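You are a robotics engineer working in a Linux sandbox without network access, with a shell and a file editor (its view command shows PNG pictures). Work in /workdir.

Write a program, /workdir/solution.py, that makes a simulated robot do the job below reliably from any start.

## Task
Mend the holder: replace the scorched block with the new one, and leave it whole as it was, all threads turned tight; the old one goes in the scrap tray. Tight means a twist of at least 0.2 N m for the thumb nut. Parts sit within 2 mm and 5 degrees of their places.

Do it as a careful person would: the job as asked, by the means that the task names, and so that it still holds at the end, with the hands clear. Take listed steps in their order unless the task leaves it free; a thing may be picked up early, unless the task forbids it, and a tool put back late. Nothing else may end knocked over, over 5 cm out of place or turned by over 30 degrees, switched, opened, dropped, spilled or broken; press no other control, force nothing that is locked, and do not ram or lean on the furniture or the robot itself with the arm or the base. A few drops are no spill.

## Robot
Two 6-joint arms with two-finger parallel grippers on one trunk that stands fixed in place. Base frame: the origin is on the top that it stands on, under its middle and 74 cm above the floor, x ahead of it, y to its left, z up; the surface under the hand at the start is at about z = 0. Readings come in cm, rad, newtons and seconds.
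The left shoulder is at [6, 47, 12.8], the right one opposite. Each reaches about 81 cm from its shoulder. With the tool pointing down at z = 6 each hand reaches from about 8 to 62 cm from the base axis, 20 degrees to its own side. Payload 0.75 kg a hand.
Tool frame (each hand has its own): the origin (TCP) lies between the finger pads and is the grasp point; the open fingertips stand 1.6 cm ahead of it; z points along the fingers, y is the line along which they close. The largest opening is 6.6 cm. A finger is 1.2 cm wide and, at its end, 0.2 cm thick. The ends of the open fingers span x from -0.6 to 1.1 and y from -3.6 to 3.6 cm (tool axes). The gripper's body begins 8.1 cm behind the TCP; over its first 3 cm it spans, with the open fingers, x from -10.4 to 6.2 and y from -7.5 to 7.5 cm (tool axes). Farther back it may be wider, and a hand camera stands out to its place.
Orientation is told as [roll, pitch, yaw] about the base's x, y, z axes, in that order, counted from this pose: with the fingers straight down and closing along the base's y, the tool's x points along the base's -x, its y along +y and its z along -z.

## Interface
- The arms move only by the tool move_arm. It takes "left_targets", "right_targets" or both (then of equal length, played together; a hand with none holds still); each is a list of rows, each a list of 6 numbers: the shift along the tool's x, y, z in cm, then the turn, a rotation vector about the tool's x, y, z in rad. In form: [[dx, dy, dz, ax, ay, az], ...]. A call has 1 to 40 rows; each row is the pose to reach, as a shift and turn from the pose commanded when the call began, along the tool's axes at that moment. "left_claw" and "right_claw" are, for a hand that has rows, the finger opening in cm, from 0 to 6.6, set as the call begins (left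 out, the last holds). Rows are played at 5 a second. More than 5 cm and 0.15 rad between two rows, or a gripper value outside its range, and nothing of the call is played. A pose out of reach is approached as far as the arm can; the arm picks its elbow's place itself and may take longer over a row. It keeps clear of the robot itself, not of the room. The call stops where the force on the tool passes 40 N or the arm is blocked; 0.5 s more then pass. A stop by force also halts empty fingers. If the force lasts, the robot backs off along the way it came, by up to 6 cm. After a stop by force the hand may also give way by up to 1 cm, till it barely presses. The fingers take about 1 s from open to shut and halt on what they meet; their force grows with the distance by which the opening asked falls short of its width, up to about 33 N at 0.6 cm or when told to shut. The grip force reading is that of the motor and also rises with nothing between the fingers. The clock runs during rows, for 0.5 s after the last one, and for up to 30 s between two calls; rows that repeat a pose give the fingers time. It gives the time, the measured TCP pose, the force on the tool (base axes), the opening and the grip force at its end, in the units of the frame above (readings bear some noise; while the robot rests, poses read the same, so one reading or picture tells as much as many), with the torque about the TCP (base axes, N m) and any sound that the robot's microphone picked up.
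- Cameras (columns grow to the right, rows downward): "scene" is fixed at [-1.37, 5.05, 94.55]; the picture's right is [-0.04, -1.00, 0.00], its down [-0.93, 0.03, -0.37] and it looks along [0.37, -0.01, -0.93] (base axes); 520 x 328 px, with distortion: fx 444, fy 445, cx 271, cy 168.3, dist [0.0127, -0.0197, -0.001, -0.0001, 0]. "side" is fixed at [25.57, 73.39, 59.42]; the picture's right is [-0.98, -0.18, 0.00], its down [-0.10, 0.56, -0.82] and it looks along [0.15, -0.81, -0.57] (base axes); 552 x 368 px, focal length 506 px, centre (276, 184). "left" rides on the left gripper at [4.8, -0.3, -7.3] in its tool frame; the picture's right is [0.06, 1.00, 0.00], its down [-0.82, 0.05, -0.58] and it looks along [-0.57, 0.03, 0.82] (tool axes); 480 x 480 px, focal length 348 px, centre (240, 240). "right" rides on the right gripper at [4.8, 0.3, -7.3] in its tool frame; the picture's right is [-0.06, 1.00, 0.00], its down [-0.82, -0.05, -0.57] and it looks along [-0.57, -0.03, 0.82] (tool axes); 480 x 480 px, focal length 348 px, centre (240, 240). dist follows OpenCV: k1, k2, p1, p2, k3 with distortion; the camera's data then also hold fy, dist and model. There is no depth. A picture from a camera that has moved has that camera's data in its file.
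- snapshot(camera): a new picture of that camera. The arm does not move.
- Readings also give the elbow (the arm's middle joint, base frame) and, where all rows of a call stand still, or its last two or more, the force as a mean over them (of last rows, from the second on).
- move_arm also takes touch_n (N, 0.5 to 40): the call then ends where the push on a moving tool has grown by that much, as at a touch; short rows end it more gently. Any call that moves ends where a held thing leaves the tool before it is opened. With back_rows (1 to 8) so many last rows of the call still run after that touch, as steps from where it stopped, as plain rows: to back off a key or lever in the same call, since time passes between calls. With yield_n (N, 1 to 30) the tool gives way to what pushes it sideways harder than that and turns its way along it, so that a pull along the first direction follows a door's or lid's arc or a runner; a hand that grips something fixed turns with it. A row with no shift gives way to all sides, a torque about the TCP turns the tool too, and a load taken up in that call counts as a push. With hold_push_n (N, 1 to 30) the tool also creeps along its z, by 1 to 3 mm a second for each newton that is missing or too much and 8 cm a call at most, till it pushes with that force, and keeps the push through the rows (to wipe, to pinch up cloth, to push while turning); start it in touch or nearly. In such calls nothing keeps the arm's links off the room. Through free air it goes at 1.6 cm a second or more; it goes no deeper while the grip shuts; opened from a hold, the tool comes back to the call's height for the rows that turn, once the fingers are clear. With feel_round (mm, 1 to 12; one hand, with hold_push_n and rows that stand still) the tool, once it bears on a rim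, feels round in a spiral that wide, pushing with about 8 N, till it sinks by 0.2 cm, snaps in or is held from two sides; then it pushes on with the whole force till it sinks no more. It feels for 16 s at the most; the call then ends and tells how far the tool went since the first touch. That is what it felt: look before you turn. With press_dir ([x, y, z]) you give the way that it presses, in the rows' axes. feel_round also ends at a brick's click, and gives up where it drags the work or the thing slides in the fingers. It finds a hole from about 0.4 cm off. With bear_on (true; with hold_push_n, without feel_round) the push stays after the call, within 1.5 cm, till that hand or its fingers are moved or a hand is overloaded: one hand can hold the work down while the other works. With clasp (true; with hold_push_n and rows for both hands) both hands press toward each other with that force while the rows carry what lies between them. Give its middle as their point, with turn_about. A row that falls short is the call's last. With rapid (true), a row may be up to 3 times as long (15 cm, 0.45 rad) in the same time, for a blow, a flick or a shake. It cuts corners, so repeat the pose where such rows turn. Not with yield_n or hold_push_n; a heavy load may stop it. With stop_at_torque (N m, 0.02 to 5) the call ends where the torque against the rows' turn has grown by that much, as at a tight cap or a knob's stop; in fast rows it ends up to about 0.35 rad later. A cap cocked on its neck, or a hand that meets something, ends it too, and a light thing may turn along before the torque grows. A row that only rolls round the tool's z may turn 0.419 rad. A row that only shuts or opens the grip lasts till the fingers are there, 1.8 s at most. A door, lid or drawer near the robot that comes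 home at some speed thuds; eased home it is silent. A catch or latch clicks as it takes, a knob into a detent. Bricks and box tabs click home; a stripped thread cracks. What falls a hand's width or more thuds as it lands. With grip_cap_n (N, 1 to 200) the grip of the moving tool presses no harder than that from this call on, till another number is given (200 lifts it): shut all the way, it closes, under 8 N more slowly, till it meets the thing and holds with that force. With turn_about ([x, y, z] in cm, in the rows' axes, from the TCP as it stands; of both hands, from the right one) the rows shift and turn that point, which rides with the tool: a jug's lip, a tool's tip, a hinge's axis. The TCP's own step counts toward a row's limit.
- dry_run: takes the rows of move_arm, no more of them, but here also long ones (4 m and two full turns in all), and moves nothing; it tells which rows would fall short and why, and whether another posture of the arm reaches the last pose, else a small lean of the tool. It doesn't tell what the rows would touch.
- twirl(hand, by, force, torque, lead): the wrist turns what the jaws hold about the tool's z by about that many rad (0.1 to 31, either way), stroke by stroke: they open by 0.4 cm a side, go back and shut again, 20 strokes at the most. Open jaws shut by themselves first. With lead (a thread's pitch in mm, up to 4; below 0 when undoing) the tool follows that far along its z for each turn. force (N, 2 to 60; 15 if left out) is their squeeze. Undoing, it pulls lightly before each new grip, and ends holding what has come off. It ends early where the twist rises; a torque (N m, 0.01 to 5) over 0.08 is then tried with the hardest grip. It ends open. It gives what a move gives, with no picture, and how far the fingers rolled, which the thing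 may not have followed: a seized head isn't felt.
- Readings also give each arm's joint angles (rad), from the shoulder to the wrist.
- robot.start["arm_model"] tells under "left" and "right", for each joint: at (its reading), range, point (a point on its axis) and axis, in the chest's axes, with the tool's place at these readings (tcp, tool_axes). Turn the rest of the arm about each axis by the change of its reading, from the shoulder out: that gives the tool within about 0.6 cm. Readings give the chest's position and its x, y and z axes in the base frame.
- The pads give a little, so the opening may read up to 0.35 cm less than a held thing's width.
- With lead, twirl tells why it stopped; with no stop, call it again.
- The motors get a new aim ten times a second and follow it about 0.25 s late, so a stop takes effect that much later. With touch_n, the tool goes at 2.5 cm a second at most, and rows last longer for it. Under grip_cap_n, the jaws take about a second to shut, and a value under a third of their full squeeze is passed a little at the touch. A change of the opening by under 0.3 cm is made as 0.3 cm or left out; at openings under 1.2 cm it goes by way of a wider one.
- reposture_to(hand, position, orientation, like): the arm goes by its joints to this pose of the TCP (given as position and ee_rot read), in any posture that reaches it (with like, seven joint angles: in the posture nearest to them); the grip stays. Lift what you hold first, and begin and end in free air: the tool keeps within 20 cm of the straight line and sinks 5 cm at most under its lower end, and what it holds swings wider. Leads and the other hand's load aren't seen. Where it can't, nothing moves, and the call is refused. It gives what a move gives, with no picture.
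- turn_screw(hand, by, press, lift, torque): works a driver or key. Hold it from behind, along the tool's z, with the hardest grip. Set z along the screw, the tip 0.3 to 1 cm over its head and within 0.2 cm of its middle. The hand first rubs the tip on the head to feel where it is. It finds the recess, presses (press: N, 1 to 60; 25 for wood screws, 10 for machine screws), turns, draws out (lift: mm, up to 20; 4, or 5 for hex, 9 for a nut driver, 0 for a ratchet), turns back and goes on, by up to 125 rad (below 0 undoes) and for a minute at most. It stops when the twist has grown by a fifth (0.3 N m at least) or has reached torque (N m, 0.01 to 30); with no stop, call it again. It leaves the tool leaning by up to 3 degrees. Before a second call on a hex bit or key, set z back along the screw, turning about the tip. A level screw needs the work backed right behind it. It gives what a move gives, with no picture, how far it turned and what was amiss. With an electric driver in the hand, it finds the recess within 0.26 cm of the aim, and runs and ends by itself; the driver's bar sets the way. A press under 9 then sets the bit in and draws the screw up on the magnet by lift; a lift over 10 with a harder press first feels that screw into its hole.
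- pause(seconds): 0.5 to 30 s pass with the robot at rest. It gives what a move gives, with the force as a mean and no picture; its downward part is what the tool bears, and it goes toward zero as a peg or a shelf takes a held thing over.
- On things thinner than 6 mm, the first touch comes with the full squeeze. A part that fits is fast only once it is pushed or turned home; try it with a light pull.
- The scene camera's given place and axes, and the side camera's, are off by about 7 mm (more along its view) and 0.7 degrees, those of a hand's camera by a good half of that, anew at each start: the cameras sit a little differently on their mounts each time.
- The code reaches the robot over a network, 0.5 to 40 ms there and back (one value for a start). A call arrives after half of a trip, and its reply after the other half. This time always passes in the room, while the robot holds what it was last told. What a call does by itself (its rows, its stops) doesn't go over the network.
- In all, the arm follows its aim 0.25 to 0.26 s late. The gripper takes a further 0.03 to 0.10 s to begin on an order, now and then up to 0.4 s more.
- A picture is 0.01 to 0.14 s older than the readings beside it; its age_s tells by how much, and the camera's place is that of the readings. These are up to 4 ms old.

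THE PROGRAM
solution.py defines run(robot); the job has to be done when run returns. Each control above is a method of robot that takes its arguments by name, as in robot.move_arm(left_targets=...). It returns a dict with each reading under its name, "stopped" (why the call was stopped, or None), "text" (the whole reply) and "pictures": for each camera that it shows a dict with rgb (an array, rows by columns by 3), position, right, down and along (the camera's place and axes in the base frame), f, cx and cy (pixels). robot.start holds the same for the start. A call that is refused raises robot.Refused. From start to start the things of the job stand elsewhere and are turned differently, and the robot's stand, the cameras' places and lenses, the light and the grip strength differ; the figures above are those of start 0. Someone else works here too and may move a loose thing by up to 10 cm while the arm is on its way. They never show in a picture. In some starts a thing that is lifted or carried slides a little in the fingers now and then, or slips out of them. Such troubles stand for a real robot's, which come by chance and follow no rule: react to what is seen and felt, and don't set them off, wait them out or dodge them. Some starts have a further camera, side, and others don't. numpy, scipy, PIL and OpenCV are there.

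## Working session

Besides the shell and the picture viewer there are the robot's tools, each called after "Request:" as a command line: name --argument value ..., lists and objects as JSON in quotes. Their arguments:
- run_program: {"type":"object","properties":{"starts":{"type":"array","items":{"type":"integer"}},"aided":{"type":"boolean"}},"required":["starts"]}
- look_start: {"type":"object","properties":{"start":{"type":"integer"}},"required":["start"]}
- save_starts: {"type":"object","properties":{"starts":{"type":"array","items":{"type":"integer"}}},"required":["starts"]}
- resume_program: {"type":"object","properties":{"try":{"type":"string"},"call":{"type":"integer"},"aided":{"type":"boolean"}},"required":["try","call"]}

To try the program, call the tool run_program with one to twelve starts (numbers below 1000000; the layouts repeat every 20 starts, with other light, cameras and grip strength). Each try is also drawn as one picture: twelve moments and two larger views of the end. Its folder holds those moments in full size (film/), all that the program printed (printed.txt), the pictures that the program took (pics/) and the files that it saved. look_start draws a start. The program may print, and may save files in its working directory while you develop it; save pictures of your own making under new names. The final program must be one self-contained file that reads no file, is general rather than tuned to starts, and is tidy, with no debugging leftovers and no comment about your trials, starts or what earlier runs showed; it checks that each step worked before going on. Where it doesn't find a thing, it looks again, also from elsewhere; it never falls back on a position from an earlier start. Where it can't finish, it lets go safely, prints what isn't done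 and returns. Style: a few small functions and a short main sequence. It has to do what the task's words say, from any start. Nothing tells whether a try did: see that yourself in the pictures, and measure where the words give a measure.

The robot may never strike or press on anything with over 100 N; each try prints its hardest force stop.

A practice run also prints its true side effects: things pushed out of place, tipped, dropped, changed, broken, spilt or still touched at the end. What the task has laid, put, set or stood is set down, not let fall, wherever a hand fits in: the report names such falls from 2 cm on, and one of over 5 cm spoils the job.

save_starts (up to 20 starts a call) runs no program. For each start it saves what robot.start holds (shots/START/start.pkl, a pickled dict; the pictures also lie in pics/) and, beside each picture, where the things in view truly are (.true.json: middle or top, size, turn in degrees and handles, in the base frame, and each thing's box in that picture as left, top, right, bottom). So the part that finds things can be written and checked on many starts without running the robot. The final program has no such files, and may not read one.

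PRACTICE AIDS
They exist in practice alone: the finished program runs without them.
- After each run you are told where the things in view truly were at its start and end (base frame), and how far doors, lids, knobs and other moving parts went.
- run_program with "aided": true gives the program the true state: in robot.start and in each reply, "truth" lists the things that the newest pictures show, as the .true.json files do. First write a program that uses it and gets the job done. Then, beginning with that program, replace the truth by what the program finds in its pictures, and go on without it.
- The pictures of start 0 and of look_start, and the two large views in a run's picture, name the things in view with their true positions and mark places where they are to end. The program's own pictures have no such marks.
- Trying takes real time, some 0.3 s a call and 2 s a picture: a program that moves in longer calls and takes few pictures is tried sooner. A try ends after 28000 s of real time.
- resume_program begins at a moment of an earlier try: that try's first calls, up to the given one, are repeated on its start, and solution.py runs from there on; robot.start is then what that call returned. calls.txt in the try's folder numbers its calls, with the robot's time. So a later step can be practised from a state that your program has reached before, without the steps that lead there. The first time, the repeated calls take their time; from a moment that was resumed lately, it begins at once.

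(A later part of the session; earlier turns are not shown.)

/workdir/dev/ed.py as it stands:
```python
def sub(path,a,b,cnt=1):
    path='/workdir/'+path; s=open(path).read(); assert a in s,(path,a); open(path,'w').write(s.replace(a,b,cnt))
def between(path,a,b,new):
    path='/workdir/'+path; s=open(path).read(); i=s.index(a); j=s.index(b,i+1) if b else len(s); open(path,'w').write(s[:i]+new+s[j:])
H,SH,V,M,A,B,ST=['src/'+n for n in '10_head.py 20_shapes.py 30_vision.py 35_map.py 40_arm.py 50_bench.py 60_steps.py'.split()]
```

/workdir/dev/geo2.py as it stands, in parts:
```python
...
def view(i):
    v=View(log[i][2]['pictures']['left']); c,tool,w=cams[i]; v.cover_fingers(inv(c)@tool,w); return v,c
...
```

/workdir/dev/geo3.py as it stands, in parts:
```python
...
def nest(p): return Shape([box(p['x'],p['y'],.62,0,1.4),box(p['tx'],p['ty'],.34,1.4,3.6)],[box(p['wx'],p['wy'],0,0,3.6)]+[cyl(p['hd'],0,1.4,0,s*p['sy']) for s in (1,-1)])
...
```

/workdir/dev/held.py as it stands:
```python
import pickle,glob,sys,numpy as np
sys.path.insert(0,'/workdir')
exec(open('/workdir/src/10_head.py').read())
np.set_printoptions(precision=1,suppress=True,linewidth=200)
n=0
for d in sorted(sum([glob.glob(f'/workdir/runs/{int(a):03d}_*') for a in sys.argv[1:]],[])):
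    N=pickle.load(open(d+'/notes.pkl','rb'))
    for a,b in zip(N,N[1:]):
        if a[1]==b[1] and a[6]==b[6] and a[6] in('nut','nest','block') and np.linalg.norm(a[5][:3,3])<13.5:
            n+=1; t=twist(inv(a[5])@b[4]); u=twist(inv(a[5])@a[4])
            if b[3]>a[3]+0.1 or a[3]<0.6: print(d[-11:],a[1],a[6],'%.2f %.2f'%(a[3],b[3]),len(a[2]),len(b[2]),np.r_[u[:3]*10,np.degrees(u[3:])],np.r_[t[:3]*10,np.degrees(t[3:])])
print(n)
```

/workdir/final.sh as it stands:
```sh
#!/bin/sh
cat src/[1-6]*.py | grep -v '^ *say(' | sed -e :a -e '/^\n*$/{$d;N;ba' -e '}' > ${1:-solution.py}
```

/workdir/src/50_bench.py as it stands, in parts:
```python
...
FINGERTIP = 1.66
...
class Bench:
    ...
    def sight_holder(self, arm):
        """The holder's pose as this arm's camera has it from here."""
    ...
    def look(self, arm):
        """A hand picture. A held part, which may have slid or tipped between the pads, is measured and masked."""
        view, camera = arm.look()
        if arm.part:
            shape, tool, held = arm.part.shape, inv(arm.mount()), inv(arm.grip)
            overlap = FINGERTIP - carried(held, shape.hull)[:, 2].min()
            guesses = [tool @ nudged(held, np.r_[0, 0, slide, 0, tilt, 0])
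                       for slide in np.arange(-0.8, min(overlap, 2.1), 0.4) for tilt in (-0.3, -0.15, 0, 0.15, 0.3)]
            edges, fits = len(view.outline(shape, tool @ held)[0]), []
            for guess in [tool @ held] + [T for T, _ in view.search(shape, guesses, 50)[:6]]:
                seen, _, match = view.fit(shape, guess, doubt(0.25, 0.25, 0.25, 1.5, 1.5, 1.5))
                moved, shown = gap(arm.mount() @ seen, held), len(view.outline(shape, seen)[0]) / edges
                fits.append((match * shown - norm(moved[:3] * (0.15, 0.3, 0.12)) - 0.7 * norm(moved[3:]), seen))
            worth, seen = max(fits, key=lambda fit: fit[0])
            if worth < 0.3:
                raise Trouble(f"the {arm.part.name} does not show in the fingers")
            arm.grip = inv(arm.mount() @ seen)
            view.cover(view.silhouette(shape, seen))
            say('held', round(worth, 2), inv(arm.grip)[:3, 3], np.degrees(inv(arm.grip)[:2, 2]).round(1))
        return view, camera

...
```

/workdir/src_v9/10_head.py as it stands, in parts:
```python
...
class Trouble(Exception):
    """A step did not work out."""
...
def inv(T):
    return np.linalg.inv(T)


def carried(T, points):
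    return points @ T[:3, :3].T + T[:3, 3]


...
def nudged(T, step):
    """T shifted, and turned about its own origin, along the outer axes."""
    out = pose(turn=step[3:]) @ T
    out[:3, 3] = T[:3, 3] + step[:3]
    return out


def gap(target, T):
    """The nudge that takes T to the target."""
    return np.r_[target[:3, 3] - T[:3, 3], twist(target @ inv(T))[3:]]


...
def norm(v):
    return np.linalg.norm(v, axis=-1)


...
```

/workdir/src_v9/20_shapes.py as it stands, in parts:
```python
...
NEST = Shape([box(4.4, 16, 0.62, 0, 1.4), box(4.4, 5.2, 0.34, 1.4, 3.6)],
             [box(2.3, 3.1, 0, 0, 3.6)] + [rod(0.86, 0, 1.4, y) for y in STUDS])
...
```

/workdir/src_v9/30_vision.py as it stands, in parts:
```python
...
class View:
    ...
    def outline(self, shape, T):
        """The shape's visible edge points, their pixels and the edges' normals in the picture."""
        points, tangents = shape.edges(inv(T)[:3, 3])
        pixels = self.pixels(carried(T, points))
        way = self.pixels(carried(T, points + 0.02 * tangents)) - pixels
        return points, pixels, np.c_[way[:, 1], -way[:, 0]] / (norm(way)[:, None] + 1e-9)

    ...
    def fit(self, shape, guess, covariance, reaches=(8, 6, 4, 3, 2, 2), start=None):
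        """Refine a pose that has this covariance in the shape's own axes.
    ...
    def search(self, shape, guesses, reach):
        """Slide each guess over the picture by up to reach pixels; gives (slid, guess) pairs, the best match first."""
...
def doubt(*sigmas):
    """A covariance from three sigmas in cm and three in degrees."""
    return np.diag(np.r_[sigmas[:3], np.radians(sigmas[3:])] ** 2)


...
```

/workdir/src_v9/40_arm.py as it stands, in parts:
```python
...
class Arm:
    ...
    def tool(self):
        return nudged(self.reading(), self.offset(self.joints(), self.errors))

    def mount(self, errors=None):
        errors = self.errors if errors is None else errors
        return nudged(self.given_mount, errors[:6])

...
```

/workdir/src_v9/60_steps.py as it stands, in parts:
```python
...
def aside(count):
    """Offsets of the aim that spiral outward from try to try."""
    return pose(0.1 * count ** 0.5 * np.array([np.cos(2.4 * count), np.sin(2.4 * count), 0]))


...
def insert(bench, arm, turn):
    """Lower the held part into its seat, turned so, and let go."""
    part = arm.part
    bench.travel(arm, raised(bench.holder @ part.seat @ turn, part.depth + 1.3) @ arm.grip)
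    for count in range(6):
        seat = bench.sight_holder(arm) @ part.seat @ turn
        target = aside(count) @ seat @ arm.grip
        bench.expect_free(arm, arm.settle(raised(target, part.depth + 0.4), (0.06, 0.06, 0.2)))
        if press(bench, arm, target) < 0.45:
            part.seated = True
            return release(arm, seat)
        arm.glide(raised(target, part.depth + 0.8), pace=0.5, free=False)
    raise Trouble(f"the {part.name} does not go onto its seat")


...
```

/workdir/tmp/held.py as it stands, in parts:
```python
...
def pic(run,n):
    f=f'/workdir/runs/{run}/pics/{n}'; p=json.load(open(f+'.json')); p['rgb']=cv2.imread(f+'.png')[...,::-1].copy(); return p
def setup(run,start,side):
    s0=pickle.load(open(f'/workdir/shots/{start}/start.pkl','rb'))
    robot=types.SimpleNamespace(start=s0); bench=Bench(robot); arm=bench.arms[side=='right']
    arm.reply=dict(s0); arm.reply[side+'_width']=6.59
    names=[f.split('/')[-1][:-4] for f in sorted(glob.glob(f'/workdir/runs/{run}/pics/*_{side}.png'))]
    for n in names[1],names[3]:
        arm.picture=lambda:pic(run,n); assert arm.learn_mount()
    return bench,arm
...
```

View /workdir/view/a.png

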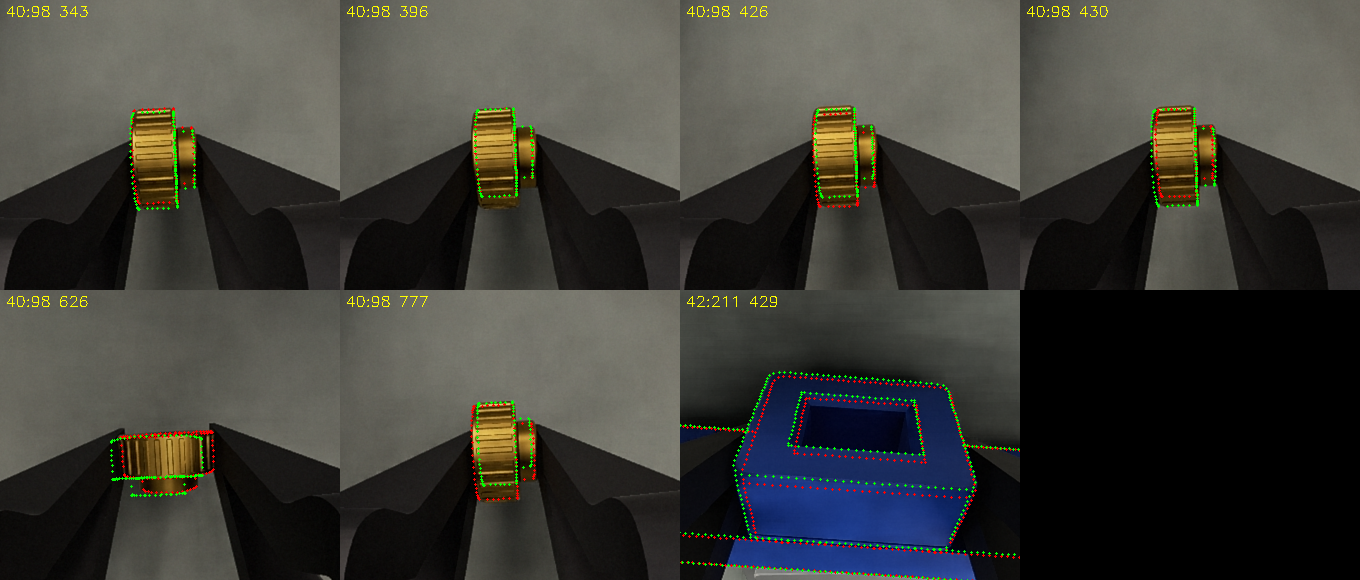

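```bash
cd /workdir && python3 - <<'E'
import sys; sys.path.insert(0,'dev')
from ed import *
between(B,'''            overlap = FINGERTIP''','''            worth, seen = max''','''            edges, guesses, fits = len(view.outline(shape, tool @ held)[0]), [tool @ held], []
            for slide in np.arange(-0.8, min(FINGERTIP - carried(held, shape.hull)[:, 2].min(), 2.1), 0.4):
                tipped = [tool @ nudged(held, np.r_[0, 0, slide, 0, tilt, 0]) for tilt in (0, -0.15, 0.15, -0.3, 0.3)]
                guesses += [T for T, _ in view.search(shape, tipped, 50)[:2]]
            for guess in guesses:
                seen, _, match = view.fit(shape, guess, doubt(0.25, 0.25, 0.25, 1.5, 1.5, 1.5))
                moved, shown = gap(arm.mount() @ seen, held), min(len(view.outline(shape, seen)[0]) / edges, 1)
                fits.append((match * shown - norm(moved[:3] * (0.15, 0.3, 0.12)) - 0.7 * norm(moved[3:]), seen))
''')
sub(ST,'''        seat = bench.sight_holder(arm) @ part.seat @ turn
        target = aside(count) @ seat @ arm.grip
''','''        seat = bench.sight_holder(arm) @ part.seat @ turn
        if (arm.grip - part.grips[0])[2, 3] > 0.9:
            raise Trouble(f"the {part.name} has slid to the fingertips")
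        target = aside(count) @ seat @ arm.grip
''')
E
python3 tmp/held.py | cut -d'|' -f2 | tr '\n' ' '; (OMP_NUM_THREADS=1 python3 tmp/held2.py a 40:{96..103} > tmp/ha.txt 2>&1 &) ; OMP_NUM_THREADS=1 timeout 560 python3 tmp/held2.py b 42:{208..215} > tmp/hb.txt 2>&1; cat tmp/ha.txt tmp/hb.txt
```

```text
 look [-0.06  0.03  4.88] 2.0  look [-0.06  0.03  4.87] 1.3  look none 1.2  look [-0.65  0.04  4.5 ] 1.2  look [-0.14  0.    3.25] 1.9  look [-0.16  0.11  4.84] 2.2  look [-0.05 -0.19  4.62] 1.2  look [-0.24 -0.17  4.56] 1.5  look [0.11 0.   5.14] 2.0 40:98 343 nut old 1.38 new 0.8 [ 0.05  0.   -0.35] [  0. -11.   0.]
40:98 396 nut old 0.93 new 0.8 [ 0.34  0.01 -1.09] [-0.  3. -0.]
40:98 426 nut old 1.37 new 0.78 [ 0.26  0.   -0.35] [0. 2. 0.]
40:98 430 nut old 0.64 new 0.67 [ 0.12  0.   -0.36] [-0. -2.  0.]
40:98 477 nut old 0.79 new 0.8 [ 0.17  0.   -0.24] [-0.  1.  0.]
40:98 777 nut old 0.69 new 0.82 [ 0.09  0.01 -0.28] [-0.  1.  0.]
40:100 336 nut old 0.76 new 0.82 [ 0.1  -0.   -0.12] [ 0.  2. -0.]
40:103 315 nut old 0.68 new 0.78 [ 0.11 -0.01 -0.13] [1. 2. 0.]
42:211 429 nest old 0.39 new 0.68 [ 0.23 -0.12 -0.32] [ 0. -4.  0.]
42:215 640 nut old 0.8 new 0.8 [ 0.09 -0.01 -0.08] [1. 4. 0.]
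total 176
```

```bash
cd /workdir && cat > tmp/held3.py <<'E'
exec(open('/workdir/tmp/held.py').read().split("CASES=")[0])
bench,arm=setup('047_start127',127,'right'); arm.reply['right_width']=5.1
arm.picture=lambda:pic('047_start127','227_right'); view,_=arm.look(); tool=inv(arm.mount()); out=[]
for slide in np.arange(0.8,2.9,0.3):
    for tilt in np.arange(-0.4,0.5,0.1):
        g=tool@nudged(inv(bench.nest.grips[0]),np.r_[0,0,slide,0,tilt,0])
        seen,_,m=view.fit(NEST,view.search(NEST,[g],70)[0][0],doubt(0.25,0.25,0.25,1.5,1.5,1.5)); out.append((m,arm.mount()@seen))
for m,H in sorted(out,key=lambda f:-f[0])[:4]: print(round(m,2),H[:3,3],np.degrees(H[:2,2]))
E
python3 tmp/held3.py; while pgrep -f held2.py >/dev/null; do sleep 3; done; tail -n 3 tmp/ha.txt
```

```text
0.63 [-0.68 -0.2   4.62] [11.36  3.35]
0.6 [-0.67 -0.21  4.62] [11.17  3.41]
0.56 [-0.68 -0.15  4.62] [11.31  2.24]
0.53 [-0.47  0.29  3.82] [12.9  -0.42]
40:100 336 nut old 0.76 new 0.82 [ 0.1  -0.   -0.12] [ 0.  2. -0.]
40:103 315 nut old 0.68 new 0.78 [ 0.11 -0.01 -0.13] [1. 2. 0.]
total 175
```

```bash
cd /workdir && ./final.sh && python3 -c "import solution" && python3 tmp/shadow.py; wc -l solution.py; awk 'length>120' solution.py | wc -l; cp solution.py final_v10.py; rm -rf src_v10; cp -r src src_v10
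```

```text
unused local edges eye
{}
1572 solution.py
0
```

Request:
run_program --starts '[116,127,130]'

```text
start 116: the program ran to its end; ended at 877 s after 557 calls; force stops 0; side effects: none; picture: runs/049_start116/film.png
truly, at the start (base frame, cm): block middle [21.7, 13.7, 1.7], turned -128.0 degrees; connector nest middle [29.5, 0.0, 4.2], turned -90.0 degrees; thumb nut middle [29.5, 6.4, 4.6], turned -90.0 degrees; thumb nut middle [29.5, -6.4, 4.6], turned -90.0 degrees; scorched block middle [29.5, 0.0, 3.1], turned -90.0 degrees; scrap tray top [28.1, -24.5, 0.4], turned -117.0 degrees; scrap tray middle [28.1, -24.5, 1.4], turned -117.0 degrees; test holder leaflet middle [54.4, 4.2, 13.3], turned -93.0 degrees; parts bin middle [37.0, -57.0, 5.0], turned -92.0 degrees
truly, at the end (base frame, cm): block middle [29.5, 0.0, 3.1], turned -90.0 degrees; connector nest middle [29.5, 0.0, 4.2], turned -90.0 degrees; thumb nut middle [29.5, 6.4, 4.6], turned 39.0 degrees; thumb nut middle [29.5, -6.4, 4.6], turned -9.0 degrees; scorched block middle [27.1, -24.1, 2.1], turned -117.0 degrees; scrap tray top [28.1, -24.5, 0.4], turned -117.0 degrees; parts bin middle [37.0, 56.0, 5.0], turned -88.0 degrees; parts bin middle [37.0, -57.0, 5.0], turned -92.0 degrees; scrap tray middle [28.1, -24.5, 1.4], turned -117.0 degrees
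Trouble: the nest is not where it was
Trouble: the nest slipped out of the fingers
The holder is mended.

start 127: the program ran to its end; ended at 762 s after 494 calls; force stops 0; side effects: none; picture: runs/049_start127/film.png
truly, at the start (base frame, cm): block middle [35.9, -10.7, 1.7], turned 126.0 degrees; connector nest middle [29.5, 0.0, 4.2], turned -90.0 degrees; thumb nut middle [29.5, 6.4, 4.6], turned -90.0 degrees; thumb nut middle [29.5, -6.4, 4.6], turned -90.0 degrees; scorched block middle [29.5, 0.0, 3.1], turned -90.0 degrees; scrap tray top [15.7, -13.1, 0.4], turned 40.0 degrees; test holder leaflet middle [58.8, 1.8, 13.3], turned -105.0 degrees; scrap tray middle [15.7, -13.1, 1.4], turned 40.0 degrees; parts bin middle [37.0, -57.0, 5.0], turned -92.0 degrees
truly, at the end (base frame, cm): block middle [29.5, 0.0, 3.1], turned 90.0 degrees; connector nest middle [29.5, 0.0, 4.2], turned -90.0 degrees; thumb nut middle [29.5, 6.4, 4.6], turned 48.0 degrees; thumb nut middle [29.5, -6.4, 4.6], turned 170.0 degrees; scorched block middle [14.9, -12.5, 2.1], turned -140.0 degrees; scrap tray top [15.7, -13.1, 0.4], turned 40.0 degrees; parts bin middle [37.0, 56.0, 5.0], turned -88.0 degrees; parts bin middle [37.0, -57.0, 5.0], turned -92.0 degrees; scrap tray middle [15.7, -13.1, 1.4], turned 40.0 degrees
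The holder is mended.

start 130: the program ran to its end; ended at 737 s after 457 calls; force stops 0; side effects: none; picture: runs/049_start130/film.png
truly, at the start (base frame, cm): block middle [22.3, 12.2, 1.7], turned -73.0 degrees; connector nest middle [24.5, 0.0, 4.2], turned -90.0 degrees; thumb nut middle [24.5, 6.4, 4.6], turned -90.0 degrees; thumb nut middle [24.5, -6.4, 4.6], turned -90.0 degrees; scorched block middle [24.5, 0.0, 3.1], turned -90.0 degrees; scrap tray top [21.8, -26.9, 0.4], turned -77.0 degrees; test holder leaflet middle [55.9, 11.0, 13.3], turned -94.0 degrees; scrap tray middle [21.8, -26.9, 1.4], turned -77.0 degrees
truly, at the end (base frame, cm): block middle [24.5, 0.0, 3.1], turned -90.0 degrees; connector nest middle [24.5, 0.1, 4.2], turned -90.0 degrees; thumb nut middle [24.5, 6.4, 4.6], turned 41.0 degrees; thumb nut middle [24.5, -6.4, 4.6], turned 179.0 degrees; scorched block middle [22.3, -26.8, 2.1], turned -78.0 degrees; scrap tray top [21.8, -26.9, 0.4], turned -77.0 degrees; parts bin middle [32.0, 56.0, 5.0], turned -88.0 degrees; parts bin middle [32.0, -57.0, 5.0], turned -92.0 degrees; scrap tray middle [21.8, -26.9, 1.4], turned -77.0 degrees; harness clip middle [58.9, -54.6, 1.2], turned -20.0 degrees; parts bin middle [61.0, -57.0, 5.0], turned -88.0 degrees; harness clip middle [61.1, -59.8, 1.2], turned 10.0 degrees
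The holder is mended.
```

Request:
run_program --starts '[131,132,133,134,135,136,137,138,139,140]'

```text
start 131: the program ran to its end; ended at 813 s after 518 calls; force stops 0; side effects: none; picture: runs/050_start131/film.png
truly, at the start (base frame, cm): block middle [48.5, 21.0, 1.7], turned 173.0 degrees; connector nest middle [29.5, 0.0, 4.2], turned -90.0 degrees; thumb nut middle [29.5, 6.4, 4.6], turned -90.0 degrees; thumb nut middle [29.5, -6.4, 4.6], turned -90.0 degrees; scorched block middle [29.5, 0.0, 3.1], turned -90.0 degrees; scrap tray top [23.6, -22.8, 0.4], turned -125.0 degrees; scrap tray middle [23.6, -22.8, 1.4], turned -125.0 degrees; test holder leaflet middle [55.5, -9.0, 13.3], turned -84.0 degrees
truly, at the end (base frame, cm): block middle [29.5, 0.0, 3.1], turned 90.0 degrees; connector nest middle [29.5, 0.1, 4.2], turned -90.0 degrees; thumb nut middle [29.5, 6.4, 4.6], turned 39.0 degrees; thumb nut middle [29.5, -6.4, 4.6], turned 171.0 degrees; scorched block middle [22.5, -22.1, 2.1], turned -125.0 degrees; scrap tray top [23.6, -22.8, 0.4], turned -125.0 degrees; parts bin middle [37.0, 56.0, 5.0], turned -88.0 degrees; parts bin middle [37.0, -57.0, 5.0], turned -92.0 degrees; scrap tray middle [23.6, -22.8, 1.4], turned -125.0 degrees
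The holder is mended.

start 132: the program ran to its end; ended at 787 s after 496 calls; force stops 0; side effects: none; picture: runs/050_start132/film.png
truly, at the start (base frame, cm): block middle [37.3, 18.1, 1.7], turned 98.0 degrees; connector nest middle [29.5, 0.0, 4.2], turned -90.0 degrees; thumb nut middle [29.5, 6.4, 4.6], turned -90.0 degrees; thumb nut middle [29.5, -6.4, 4.6], turned -90.0 degrees; scorched block middle [29.5, 0.0, 3.1], turned -90.0 degrees; scrap tray top [27.3, -23.5, 0.4], turned -94.0 degrees; scrap tray middle [27.3, -23.5, 1.4], turned -94.0 degrees; test holder leaflet middle [60.6, -4.4, 13.3], turned -91.0 degrees
truly, at the end (base frame, cm): block middle [29.5, 0.0, 3.1], turned 90.0 degrees; connector nest middle [29.5, 0.0, 4.2], turned -90.0 degrees; thumb nut middle [29.5, 6.4, 4.6], turned -55.0 degrees; thumb nut middle [29.5, -6.4, 4.6], turned 128.0 degrees; scorched block middle [26.1, -23.4, 2.1], turned -94.0 degrees; scrap tray top [27.3, -23.5, 0.4], turned -94.0 degrees; parts bin middle [37.0, 56.0, 5.0], turned -88.0 degrees; parts bin middle [37.0, -57.0, 5.0], turned -92.0 degrees; scrap tray middle [27.3, -23.5, 1.4], turned -94.0 degrees
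The holder is mended.

start 133: the program ran to its end; ended at 754 s after 485 calls; force stops 0; side effects: none; picture: runs/050_start133/film.png
truly, at the start (base frame, cm): block middle [16.9, 22.2, 1.7], turned -148.0 degrees; connector nest middle [24.5, 15.0, 4.2], turned -90.0 degrees; thumb nut middle [24.5, 21.4, 4.6], turned -90.0 degrees; thumb nut middle [24.5, 8.6, 4.6], turned -90.0 degrees; scorched block middle [24.5, 15.0, 3.1], turned -90.0 degrees; scrap tray top [28.8, -3.2, 0.4], turned -82.0 degrees; parts bin middle [32.0, -42.0, 5.0], turned -92.0 degrees; harness clip middle [58.9, -39.6, 1.2], turned -20.0 degrees; parts bin middle [61.0, -42.0, 5.0], turned -88.0 degrees; harness clip middle [61.1, -44.8, 1.2], turned 10.0 degrees; harness clip middle [67.0, -41.8, 1.2], turned -82.0 degrees; test holder leaflet middle [51.5, 20.8, 13.3], turned -78.0 degrees; parts bin middle [32.0, 71.0, 5.0], turned -88.0 degrees
truly, at the end (base frame, cm): block middle [24.5, 15.0, 3.1], turned -90.0 degrees; connector nest middle [24.5, 15.0, 4.2], turned -90.0 degrees; thumb nut middle [24.5, 21.4, 4.6], turned 151.0 degrees; thumb nut middle [24.5, 8.6, 4.6], turned 40.0 degrees; scorched block middle [29.2, -3.6, 2.1], turned -82.0 degrees; scrap tray top [28.8, -3.2, 0.4], turned -82.0 degrees; parts bin middle [32.0, -42.0, 5.0], turned -92.0 degrees; parts bin middle [32.0, 71.0, 5.0], turned -88.0 degrees; test holder leaflet middle [51.5, 20.8, 13.3], turned -78.0 degrees; harness clip middle [58.9, -39.6, 1.2], turned -20.0 degrees; harness clip middle [61.1, -44.8, 1.2], turned 10.0 degrees; parts bin middle [61.0, -42.0, 5.0], turned -88.0 degrees
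The holder is mended.

start 134: the program ran to its end; ended at 806 s after 514 calls; force stops 0; side effects: none; picture: runs/050_start134/film.png
truly, at the start (base frame, cm): block middle [21.3, 13.3, 1.7], turned -80.0 degrees; connector nest middle [29.5, 10.0, 4.2], turned -90.0 degrees; thumb nut middle [29.5, 16.4, 4.6], turned -90.0 degrees; thumb nut middle [29.5, 3.6, 4.6], turned -90.0 degrees; scorched block middle [29.5, 10.0, 3.1], turned -90.0 degrees; scrap tray top [38.4, -10.7, 0.4], turned -105.0 degrees; test holder leaflet middle [61.2, 21.4, 13.3], turned -92.0 degrees; scrap tray middle [38.4, -10.7, 1.4], turned -105.0 degrees; parts bin middle [37.0, 66.0, 5.0], turned -88.0 degrees
truly, at the end (base frame, cm): block middle [29.5, 10.0, 3.1], turned -90.0 degrees; connector nest middle [29.5, 9.9, 4.2], turned -90.0 degrees; thumb nut middle [29.5, 16.4, 4.6], turned 39.0 degrees; thumb nut middle [29.5, 3.6, 4.6], turned 44.0 degrees; scorched block middle [38.8, -10.5, 2.1], turned -105.0 degrees; scrap tray top [38.5, -10.7, 0.4], turned -105.0 degrees; parts bin middle [37.0, -47.0, 5.0], turned -92.0 degrees; parts bin middle [37.0, 66.0, 5.0], turned -88.0 degrees; scrap tray middle [38.5, -10.7, 1.4], turned -105.0 degrees
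The holder is mended.

start 135: the program ran to its end; ended at 818 s after 511 calls; force stops 0; side effects: none; picture: runs/050_start135/film.png
truly, at the start (base frame, cm): block middle [32.8, 9.7, 1.7], turned -67.0 degrees; connector nest middle [24.5, 10.0, 4.2], turned -90.0 degrees; thumb nut middle [24.5, 16.4, 4.6], turned -90.0 degrees; thumb nut middle [24.5, 3.6, 4.6], turned -90.0 degrees; scorched block middle [24.5, 10.0, 3.1], turned -90.0 degrees; scrap tray top [21.7, -12.0, 0.4], turned -57.0 degrees; test holder leaflet middle [52.9, 17.8, 13.3], turned -89.0 degrees; scrap tray middle [21.7, -12.0, 1.4], turned -57.0 degrees
truly, at the end (base frame, cm): block middle [24.5, 10.0, 3.1], turned -90.0 degrees; connector nest middle [24.5, 10.0, 4.2], turned -90.0 degrees; thumb nut middle [24.5, 16.4, 4.6], turned 41.0 degrees; thumb nut middle [24.5, 3.6, 4.6], turned -22.0 degrees; scorched block middle [21.3, -12.1, 2.1], turned -57.0 degrees; scrap tray top [21.7, -12.0, 0.4], turned -57.0 degrees; parts bin middle [32.0, -47.0, 5.0], turned -92.0 degrees; parts bin middle [32.0, 66.0, 5.0], turned -88.0 degrees; harness clip middle [58.9, -44.6, 1.2], turned -20.0 degrees; test holder leaflet middle [52.9, 17.8, 13.3], turned -89.0 degrees; parts bin middle [61.0, -47.0, 5.0], turned -88.0 degrees; harness clip middle [61.1, -49.8, 1.2], turned 10.0 degrees; scrap tray middle [21.7, -12.0, 1.4], turned -57.0 degrees
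The holder is mended.

start 136: the program ran to its end; ended at 832 s after 534 calls; force stops 0; side effects: none; picture: runs/050_start136/film.png
truly, at the start (base frame, cm): block middle [21.7, 13.7, 1.7], turned -128.0 degrees; connector nest middle [29.5, 0.0, 4.2], turned -90.0 degrees; thumb nut middle [29.5, 6.4, 4.6], turned -90.0 degrees; thumb nut middle [29.5, -6.4, 4.6], turned -90.0 degrees; scorched block middle [29.5, 0.0, 3.1], turned -90.0 degrees; scrap tray top [28.1, -24.5, 0.4], turned -117.0 degrees; test holder leaflet middle [54.4, 4.2, 13.3], turned -93.0 degrees; scrap tray middle [28.1, -24.5, 1.4], turned -117.0 degrees
truly, at the end (base frame, cm): block middle [29.5, 0.0, 3.1], turned -90.0 degrees; connector nest middle [29.5, 0.0, 4.2], turned -90.0 degrees; thumb nut middle [29.5, 6.4, 4.6], turned 41.0 degrees; thumb nut middle [29.5, -6.4, 4.6], turned -139.0 degrees; scorched block middle [28.5, -24.4, 2.1], turned -117.0 degrees; scrap tray top [28.1, -24.5, 0.4], turned -117.0 degrees; parts bin middle [37.0, -57.0, 5.0], turned -92.0 degrees; parts bin middle [37.0, 56.0, 5.0], turned -88.0 degrees; scrap tray middle [28.1, -24.5, 1.4], turned -117.0 degrees
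Trouble: the thumb nut is not where it was
The holder is mended.

start 137: the program ran to its end; ended at 819 s after 516 calls; force stops 0; side effects: none; picture: runs/050_start137/film.png
truly, at the start (base frame, cm): block middle [18.5, 2.8, 1.7], turned -38.0 degrees; connector nest middle [24.5, 10.0, 4.2], turned -90.0 degrees; thumb nut middle [24.5, 16.4, 4.6], turned -90.0 degrees; thumb nut middle [24.5, 3.6, 4.6], turned -90.0 degrees; scorched block middle [24.5, 10.0, 3.1], turned -90.0 degrees; scrap tray top [27.2, -10.9, 0.4], turned -76.0 degrees; test holder leaflet middle [53.1, 14.6, 13.3], turned -100.0 degrees; scrap tray middle [27.2, -10.9, 1.4], turned -76.0 degrees
truly, at the end (base frame, cm): block middle [24.5, 10.0, 3.1], turned -90.0 degrees; connector nest middle [24.5, 10.0, 4.2], turned -90.0 degrees; thumb nut middle [24.5, 16.4, 4.6], turned 35.0 degrees; thumb nut middle [24.5, 3.6, 4.6], turned 44.0 degrees; scorched block middle [26.4, -11.0, 2.1], turned -75.0 degrees; scrap tray top [27.2, -10.9, 0.4], turned -76.0 degrees; parts bin middle [32.0, -47.0, 5.0], turned -92.0 degrees; parts bin middle [32.0, 66.0, 5.0], turned -88.0 degrees; harness clip middle [58.9, -44.6, 1.2], turned -20.0 degrees; scrap tray middle [27.2, -10.9, 1.4], turned -76.0 degrees; parts bin middle [61.0, -47.0, 5.0], turned -88.0 degrees; harness clip middle [61.1, -49.8, 1.2], turned 10.0 degrees
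Trouble: the thumb nut is not where it was
The holder is mended.

start 138: the program ran to its end; ended at 796 s after 499 calls; force stops 0; side effects: none; picture: runs/050_start138/film.png
truly, at the start (base frame, cm): block middle [32.5, 1.4, 1.7], turned 97.0 degrees; connector nest middle [24.5, 0.0, 4.2], turned -90.0 degrees; thumb nut middle [24.5, 6.4, 4.6], turned -90.0 degrees; thumb nut middle [24.5, -6.4, 4.6], turned -90.0 degrees; scorched block middle [24.5, 0.0, 3.1], turned -90.0 degrees; scrap tray top [22.9, -23.8, 0.4], turned -98.0 degrees; test holder leaflet middle [51.8, 7.5, 13.3], turned -108.0 degrees; scrap tray middle [22.9, -23.8, 1.4], turned -98.0 degrees; parts bin middle [32.0, -57.0, 5.0], turned -92.0 degrees
truly, at the end (base frame, cm): block middle [24.5, 0.0, 3.1], turned 90.0 degrees; connector nest middle [24.5, -0.1, 4.2], turned -90.0 degrees; thumb nut middle [24.5, 6.4, 4.6], turned 43.0 degrees; thumb nut middle [24.5, -6.4, 4.6], turned 175.0 degrees; scorched block middle [23.0, -23.7, 2.1], turned -97.0 degrees; scrap tray top [22.9, -23.8, 0.4], turned -98.0 degrees; parts bin middle [32.0, 56.0, 5.0], turned -88.0 degrees; parts bin middle [32.0, -57.0, 5.0], turned -92.0 degrees; scrap tray middle [22.9, -23.8, 1.4], turned -98.0 degrees; harness clip middle [58.9, -54.6, 1.2], turned -20.0 degrees; parts bin middle [61.0, -57.0, 5.0], turned -88.0 degrees; wire coil middle [63.0, 57.0, 1.4], turned 79.0 degrees
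The holder is mended.

start 139: the program ran to its end; ended at 763 s after 482 calls; force stops 0; side effects: none; picture: runs/050_start139/film.png
truly, at the start (base frame, cm): block middle [12.6, 3.3, 1.7], turned 36.0 degrees; connector nest middle [24.5, 0.0, 4.2], turned -90.0 degrees; thumb nut middle [24.5, 6.4, 4.6], turned -90.0 degrees; thumb nut middle [24.5, -6.4, 4.6], turned -90.0 degrees; scorched block middle [24.5, 0.0, 3.1], turned -90.0 degrees; scrap tray top [22.0, -24.1, 0.4], turned -97.0 degrees; test holder leaflet middle [55.0, 10.5, 13.3], turned -75.0 degrees; scrap tray middle [22.0, -24.1, 1.4], turned -97.0 degrees
truly, at the end (base frame, cm): block middle [24.5, 0.0, 3.1], turned 90.0 degrees; connector nest middle [24.5, 0.0, 4.2], turned -90.0 degrees; thumb nut middle [24.5, 6.4, 4.6], turned 43.0 degrees; thumb nut middle [24.5, -6.4, 4.6], turned 174.0 degrees; scorched block middle [22.3, -23.9, 2.1], turned -97.0 degrees; scrap tray top [22.0, -24.1, 0.4], turned -97.0 degrees; parts bin middle [32.0, 56.0, 5.0], turned -88.0 degrees; parts bin middle [32.0, -57.0, 5.0], turned -92.0 degrees; scrap tray middle [22.0, -24.1, 1.4], turned -97.0 degrees; harness clip middle [58.9, -54.6, 1.2], turned -20.0 degrees; parts bin middle [61.0, -57.0, 5.0], turned -88.0 degrees; harness clip middle [61.1, -59.8, 1.2], turned 10.0 degrees; wire coil middle [63.0, 57.0, 1.4], turned 79.0 degrees
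The holder is mended.

start 140: the program ran to its end; ended at 849 s after 534 calls; force stops 0; side effects: none; picture: runs/050_start140/film.png
truly, at the start (base frame, cm): block middle [38.4, 3.7, 1.7], turned -133.0 degrees; connector nest middle [29.5, 10.0, 4.2], turned -90.0 degrees; thumb nut middle [29.5, 16.4, 4.6], turned -90.0 degrees; thumb nut middle [29.5, 3.6, 4.6], turned -90.0 degrees; scorched block middle [29.5, 10.0, 3.1], turned -90.0 degrees; scrap tray top [32.6, -14.4, 0.4], turned -105.0 degrees; scrap tray middle [32.6, -14.4, 1.4], turned -105.0 degrees; test holder leaflet middle [63.0, 9.6, 13.3], turned -101.0 degrees
truly, at the end (base frame, cm): block middle [29.5, 10.0, 3.1], turned -90.0 degrees; connector nest middle [29.5, 10.0, 4.2], turned -90.0 degrees; thumb nut middle [29.5, 16.4, 4.6], turned 83.0 degrees; thumb nut middle [29.5, 3.6, 4.6], turned 155.0 degrees; scorched block middle [33.2, -14.1, 2.1], turned -105.0 degrees; scrap tray top [32.6, -14.4, 0.4], turned -105.0 degrees; parts bin middle [37.0, -47.0, 5.0], turned -92.0 degrees; parts bin middle [37.0, 66.0, 5.0], turned -88.0 degrees; scrap tray middle [32.6, -14.4, 1.4], turned -105.0 degrees; harness clip middle [63.9, -44.6, 1.2], turned -20.0 degrees
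Trouble: the thumb nut slipped out of the fingers
Trouble: the thumb nut slipped out of the fingers
The holder is mended.
```

Request:
run_program --starts '[141,142,143,144,145,146,147,148,149,150]'

```text
start 141: the program ran to its end; ended at 771 s after 486 calls; force stops 0; side effects: none; picture: runs/051_start141/film.png
truly, at the start (base frame, cm): block middle [31.6, 12.4, 1.7], turned -45.0 degrees; connector nest middle [24.5, 5.0, 4.2], turned -90.0 degrees; thumb nut middle [24.5, 11.4, 4.6], turned -90.0 degrees; thumb nut middle [24.5, -1.4, 4.6], turned -90.0 degrees; scorched block middle [24.5, 5.0, 3.1], turned -90.0 degrees; scrap tray top [32.9, -17.2, 0.4], turned -105.0 degrees; scrap tray middle [32.9, -17.2, 1.4], turned -105.0 degrees; test holder leaflet middle [56.0, -1.1, 13.3], turned -89.0 degrees; parts bin middle [32.0, -52.0, 5.0], turned -92.0 degrees
truly, at the end (base frame, cm): block middle [24.5, 5.0, 3.1], turned -90.0 degrees; connector nest middle [24.5, 5.0, 4.2], turned -90.0 degrees; thumb nut middle [24.5, 11.4, 4.6], turned 42.0 degrees; thumb nut middle [24.5, -1.4, 4.6], turned -66.0 degrees; scorched block middle [33.4, -17.1, 2.1], turned -105.0 degrees; scrap tray top [32.9, -17.2, 0.4], turned -105.0 degrees; parts bin middle [32.0, -52.0, 5.0], turned -92.0 degrees; parts bin middle [32.0, 61.0, 5.0], turned -88.0 degrees; scrap tray middle [32.9, -17.2, 1.4], turned -105.0 degrees; harness clip middle [58.9, -49.6, 1.2], turned -20.0 degrees; parts bin middle [61.0, -52.0, 5.0], turned -88.0 degrees; harness clip middle [61.1, -54.8, 1.2], turned 10.0 degrees
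The holder is mended.

start 142: the program ran to its end; ended at 792 s after 502 calls; force stops 0; side effects: none; picture: runs/051_start142/film.png
truly, at the start (base frame, cm): block middle [37.4, 5.9, 1.7], turned 168.0 degrees; connector nest middle [29.5, 5.0, 4.2], turned -90.0 degrees; thumb nut middle [29.5, 11.4, 4.6], turned -90.0 degrees; thumb nut middle [29.5, -1.4, 4.6], turned -90.0 degrees; scorched block middle [29.5, 5.0, 3.1], turned -90.0 degrees; scrap tray top [29.6, -13.3, 0.4], turned 176.0 degrees; scrap tray middle [29.6, -13.3, 1.4], turned 176.0 degrees; test holder leaflet middle [59.4, -1.1, 13.3], turned -104.0 degrees; parts bin middle [37.0, 61.0, 5.0], turned -88.0 degrees
truly, at the end (base frame, cm): block middle [29.5, 5.0, 3.1], turned 90.0 degrees; connector nest middle [29.5, 4.9, 4.2], turned -90.0 degrees; thumb nut middle [29.5, 11.4, 4.6], turned 40.0 degrees; thumb nut middle [29.5, -1.4, 4.6], turned 173.0 degrees; scorched block middle [29.8, -13.1, 2.1], turned 176.0 degrees; scrap tray top [29.6, -13.3, 0.4], turned 176.0 degrees; parts bin middle [37.0, -52.0, 5.0], turned -92.0 degrees; parts bin middle [37.0, 61.0, 5.0], turned -88.0 degrees; scrap tray middle [29.6, -13.3, 1.4], turned 176.0 degrees; harness clip middle [63.9, -49.6, 1.2], turned -20.0 degrees
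Trouble: the nest is not where it was
The holder is mended.

start 143: the program ran to its end; ended at 763 s after 479 calls; force stops 0; side effects: none; picture: runs/051_start143/film.png
truly, at the start (base frame, cm): block middle [39.1, 8.4, 1.7], turned -36.0 degrees; connector nest middle [29.5, 15.0, 4.2], turned -90.0 degrees; thumb nut middle [29.5, 21.4, 4.6], turned -90.0 degrees; thumb nut middle [29.5, 8.6, 4.6], turned -90.0 degrees; scorched block middle [29.5, 15.0, 3.1], turned -90.0 degrees; scrap tray top [25.3, -6.9, 0.4], turned -70.0 degrees; scrap tray middle [25.3, -6.9, 1.4], turned -70.0 degrees; test holder leaflet middle [59.1, 2.6, 13.3], turned -79.0 degrees
truly, at the end (base frame, cm): block middle [29.5, 15.0, 3.1], turned -90.0 degrees; connector nest middle [29.5, 14.9, 4.2], turned -90.0 degrees; thumb nut middle [29.5, 21.4, 4.6], turned 86.0 degrees; thumb nut middle [29.5, 8.6, 4.6], turned -6.0 degrees; scorched block middle [25.3, -6.8, 2.1], turned -69.0 degrees; scrap tray top [25.3, -6.9, 0.4], turned -70.0 degrees; parts bin middle [37.0, -42.0, 5.0], turned -92.0 degrees; parts bin middle [37.0, 71.0, 5.0], turned -88.0 degrees
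The holder is mended.

start 144: the program ran to its end; ended at 764 s after 486 calls; force stops 0; side effects: none; picture: runs/051_start144/film.png
truly, at the start (base frame, cm): block middle [40.7, 40.9, 1.7], turned 11.0 degrees; connector nest middle [29.5, 15.0, 4.2], turned -90.0 degrees; thumb nut middle [29.5, 21.4, 4.6], turned -90.0 degrees; thumb nut middle [29.5, 8.6, 4.6], turned -90.0 degrees; scorched block middle [29.5, 15.0, 3.1], turned -90.0 degrees; scrap tray top [34.7, -7.8, 0.4], turned -96.0 degrees; scrap tray middle [34.7, -7.8, 1.4], turned -96.0 degrees; test holder leaflet middle [59.8, 19.1, 13.3], turned -107.0 degrees
truly, at the end (base frame, cm): block middle [29.5, 15.0, 3.1], turned -90.0 degrees; connector nest middle [29.5, 15.0, 4.2], turned -90.0 degrees; thumb nut middle [29.5, 21.4, 4.6], turned 43.0 degrees; thumb nut middle [29.5, 8.6, 4.6], turned -3.0 degrees; scorched block middle [33.8, -7.6, 2.1], turned -95.0 degrees; scrap tray top [34.7, -7.8, 0.4], turned -96.0 degrees; parts bin middle [37.0, -42.0, 5.0], turned -92.0 degrees; parts bin middle [37.0, 71.0, 5.0], turned -88.0 degrees; harness clip middle [63.9, -39.6, 1.2], turned -20.0 degrees
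The holder is mended.

start 145: the program ran to its end; ended at 749 s after 473 calls; force stops 0; side effects: none; picture: runs/051_start145/film.png
truly, at the start (base frame, cm): block middle [36.8, 6.9, 1.7], turned 121.0 degrees; connector nest middle [24.5, 5.0, 4.2], turned -90.0 degrees; thumb nut middle [24.5, 11.4, 4.6], turned -90.0 degrees; thumb nut middle [24.5, -1.4, 4.6], turned -90.0 degrees; scorched block middle [24.5, 5.0, 3.1], turned -90.0 degrees; scrap tray top [33.8, -12.2, 0.4], turned -82.0 degrees; scrap tray middle [33.8, -12.2, 1.4], turned -82.0 degrees; test holder leaflet middle [58.0, 6.8, 13.3], turned -77.0 degrees
truly, at the end (base frame, cm): block middle [24.5, 5.0, 3.1], turned 90.0 degrees; connector nest middle [24.5, 4.9, 4.2], turned -90.0 degrees; thumb nut middle [24.5, 11.4, 4.6], turned -108.0 degrees; thumb nut middle [24.5, -1.4, 4.6], turned 177.0 degrees; scorched block middle [32.4, -12.3, 2.1], turned -81.0 degrees; scrap tray top [33.8, -12.2, 0.4], turned -82.0 degrees; parts bin middle [32.0, -52.0, 5.0], turned -92.0 degrees; parts bin middle [32.0, 61.0, 5.0], turned -88.0 degrees; harness clip middle [58.9, -49.6, 1.2], turned -20.0 degrees; scrap tray middle [33.8, -12.2, 1.4], turned -82.0 degrees; parts bin middle [61.0, -52.0, 5.0], turned -88.0 degrees; harness clip middle [61.1, -54.8, 1.2], turned 10.0 degrees
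The holder is mended.

start 146: the program ran to its end; ended at 817 s after 529 calls; force stops 0; side effects: none; picture: runs/051_start146/film.png
truly, at the start (base frame, cm): block middle [26.2, 17.0, 1.7], turned 169.0 degrees; connector nest middle [29.5, 5.0, 4.2], turned -90.0 degrees; thumb nut middle [29.5, 11.4, 4.6], turned -90.0 degrees; thumb nut middle [29.5, -1.4, 4.6], turned -90.0 degrees; scorched block middle [29.5, 5.0, 3.1], turned -90.0 degrees; scrap tray top [42.1, 6.0, 0.4], turned -106.0 degrees; scrap tray middle [42.1, 6.0, 1.4], turned -106.0 degrees; test holder leaflet middle [62.0, 0.1, 13.3], turned -93.0 degrees; parts bin middle [37.0, 61.0, 5.0], turned -88.0 degrees
truly, at the end (base frame, cm): block middle [29.5, 5.0, 3.1], turned 90.0 degrees; connector nest middle [29.5, 5.0, 4.2], turned -90.0 degrees; thumb nut middle [29.5, 11.4, 4.6], turned 40.0 degrees; thumb nut middle [29.5, -1.4, 4.6], turned 168.0 degrees; scorched block middle [42.0, 6.1, 2.1], turned -105.0 degrees; scrap tray top [42.1, 6.0, 0.4], turned -106.0 degrees; parts bin middle [37.0, -52.0, 5.0], turned -92.0 degrees; parts bin middle [37.0, 61.0, 5.0], turned -88.0 degrees
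The holder is mended.

start 147: the program ran to its end; ended at 819 s after 529 calls; force stops 0; side effects: none; picture: runs/051_start147/film.png
truly, at the start (base frame, cm): block middle [35.9, -10.7, 1.7], turned 126.0 degrees; connector nest middle [29.5, 0.0, 4.2], turned -90.0 degrees; thumb nut middle [29.5, 6.4, 4.6], turned -90.0 degrees; thumb nut middle [29.5, -6.4, 4.6], turned -90.0 degrees; scorched block middle [29.5, 0.0, 3.1], turned -90.0 degrees; scrap tray top [15.7, -13.1, 0.4], turned 40.0 degrees; scrap tray middle [15.7, -13.1, 1.4], turned 40.0 degrees; test holder leaflet middle [58.8, 1.8, 13.3], turned -105.0 degrees
truly, at the end (base frame, cm): block middle [29.5, 0.0, 3.1], turned 90.0 degrees; connector nest middle [29.5, 0.0, 4.2], turned -90.0 degrees; thumb nut middle [29.5, 6.4, 4.6], turned 129.0 degrees; thumb nut middle [29.5, -6.4, 4.6], turned 169.0 degrees; scorched block middle [15.9, -13.4, 2.1], turned -140.0 degrees; scrap tray top [15.7, -13.1, 0.4], turned 40.0 degrees; parts bin middle [37.0, 56.0, 5.0], turned -88.0 degrees; parts bin middle [37.0, -57.0, 5.0], turned -92.0 degrees; scrap tray middle [15.7, -13.1, 1.4], turned 40.0 degrees
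Trouble: a thumb nut sits askew in the fingers
The holder is mended.

start 148: the program ran to its end; ended at 1079 s after 655 calls; force stops 0; side effects: none; picture: runs/051_start148/film.png
truly, at the start (base frame, cm): block middle [41.9, 16.9, 1.7], turned 93.0 degrees; connector nest middle [29.5, 10.0, 4.2], turned -90.0 degrees; thumb nut middle [29.5, 16.4, 4.6], turned -90.0 degrees; thumb nut middle [29.5, 3.6, 4.6], turned -90.0 degrees; scorched block middle [29.5, 10.0, 3.1], turned -90.0 degrees; scrap tray top [36.6, -11.1, 0.4], turned -85.0 degrees; scrap tray middle [36.6, -11.1, 1.4], turned -85.0 degrees; test holder leaflet middle [56.8, 17.0, 13.3], turned -88.0 degrees
truly, at the end (base frame, cm): block middle [29.5, 10.0, 3.1], turned 90.0 degrees; connector nest middle [29.5, 10.0, 4.2], turned -90.0 degrees; thumb nut middle [29.5, 16.4, 4.6], turned 36.0 degrees; thumb nut middle [29.5, 3.6, 4.6], turned 45.0 degrees; scorched block middle [36.6, -11.1, 2.1], turned -85.0 degrees; scrap tray top [36.6, -11.1, 0.4], turned -85.0 degrees; parts bin middle [37.0, -47.0, 5.0], turned -92.0 degrees; parts bin middle [37.0, 66.0, 5.0], turned -88.0 degrees; scrap tray middle [36.6, -11.1, 1.4], turned -85.0 degrees
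Trouble: the thumb nut slipped out of the fingers
Trouble: the hand did not get where it was sent
The holder is mended.

start 149: the program ran to its end; ended at 818 s after 513 calls; force stops 0; side effects: none; picture: runs/051_start149/film.png
truly, at the start (base frame, cm): block middle [24.0, 18.3, 1.7], turned 81.0 degrees; connector nest middle [29.5, 10.0, 4.2], turned -90.0 degrees; thumb nut middle [29.5, 16.4, 4.6], turned -90.0 degrees; thumb nut middle [29.5, 3.6, 4.6], turned -90.0 degrees; scorched block middle [29.5, 10.0, 3.1], turned -90.0 degrees; scrap tray top [24.4, -16.3, 0.4], turned -123.0 degrees; scrap tray middle [24.4, -16.3, 1.4], turned -123.0 degrees; test holder leaflet middle [59.3, 15.1, 13.3], turned -78.0 degrees
truly, at the end (base frame, cm): block middle [29.5, 10.0, 3.1], turned 90.0 degrees; connector nest middle [29.5, 10.0, 4.2], turned -90.0 degrees; thumb nut middle [29.5, 16.4, 4.6], turned 38.0 degrees; thumb nut middle [29.5, 3.6, 4.6], turned 49.0 degrees; scorched block middle [23.8, -15.4, 2.1], turned -123.0 degrees; scrap tray top [24.4, -16.3, 0.4], turned -123.0 degrees; parts bin middle [37.0, -47.0, 5.0], turned -92.0 degrees; parts bin middle [37.0, 66.0, 5.0], turned -88.0 degrees; scrap tray middle [24.4, -16.3, 1.4], turned -123.0 degrees
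The holder is mended.

start 150: the program ran to its end; ended at 818 s after 518 calls; force stops 0; side effects: none; picture: runs/051_start150/film.png
truly, at the start (base frame, cm): block middle [22.3, 12.2, 1.7], turned -73.0 degrees; connector nest middle [24.5, 0.0, 4.2], turned -90.0 degrees; thumb nut middle [24.5, 6.4, 4.6], turned -90.0 degrees; thumb nut middle [24.5, -6.4, 4.6], turned -90.0 degrees; scorched block middle [24.5, 0.0, 3.1], turned -90.0 degrees; scrap tray top [21.8, -26.9, 0.4], turned -77.0 degrees; test holder leaflet middle [55.9, 11.0, 13.3], turned -94.0 degrees; scrap tray middle [21.8, -26.9, 1.4], turned -77.0 degrees
truly, at the end (base frame, cm): block middle [24.5, 0.0, 3.1], turned -90.0 degrees; connector nest middle [24.5, 0.0, 4.2], turned -90.0 degrees; thumb nut middle [24.5, 6.4, 4.6], turned -66.0 degrees; thumb nut middle [24.5, -6.4, 4.6], turned 178.0 degrees; scorched block middle [20.8, -27.0, 2.1], turned -77.0 degrees; scrap tray top [21.8, -26.9, 0.4], turned -77.0 degrees; parts bin middle [32.0, 56.0, 5.0], turned -88.0 degrees; parts bin middle [32.0, -57.0, 5.0], turned -92.0 degrees; scrap tray middle [21.8, -26.9, 1.4], turned -77.0 degrees; harness clip middle [58.9, -54.6, 1.2], turned -20.0 degrees; parts bin middle [61.0, -57.0, 5.0], turned -88.0 degrees; harness clip middle [61.1, -59.8, 1.2], turned 10.0 degrees
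The holder is mended.
```

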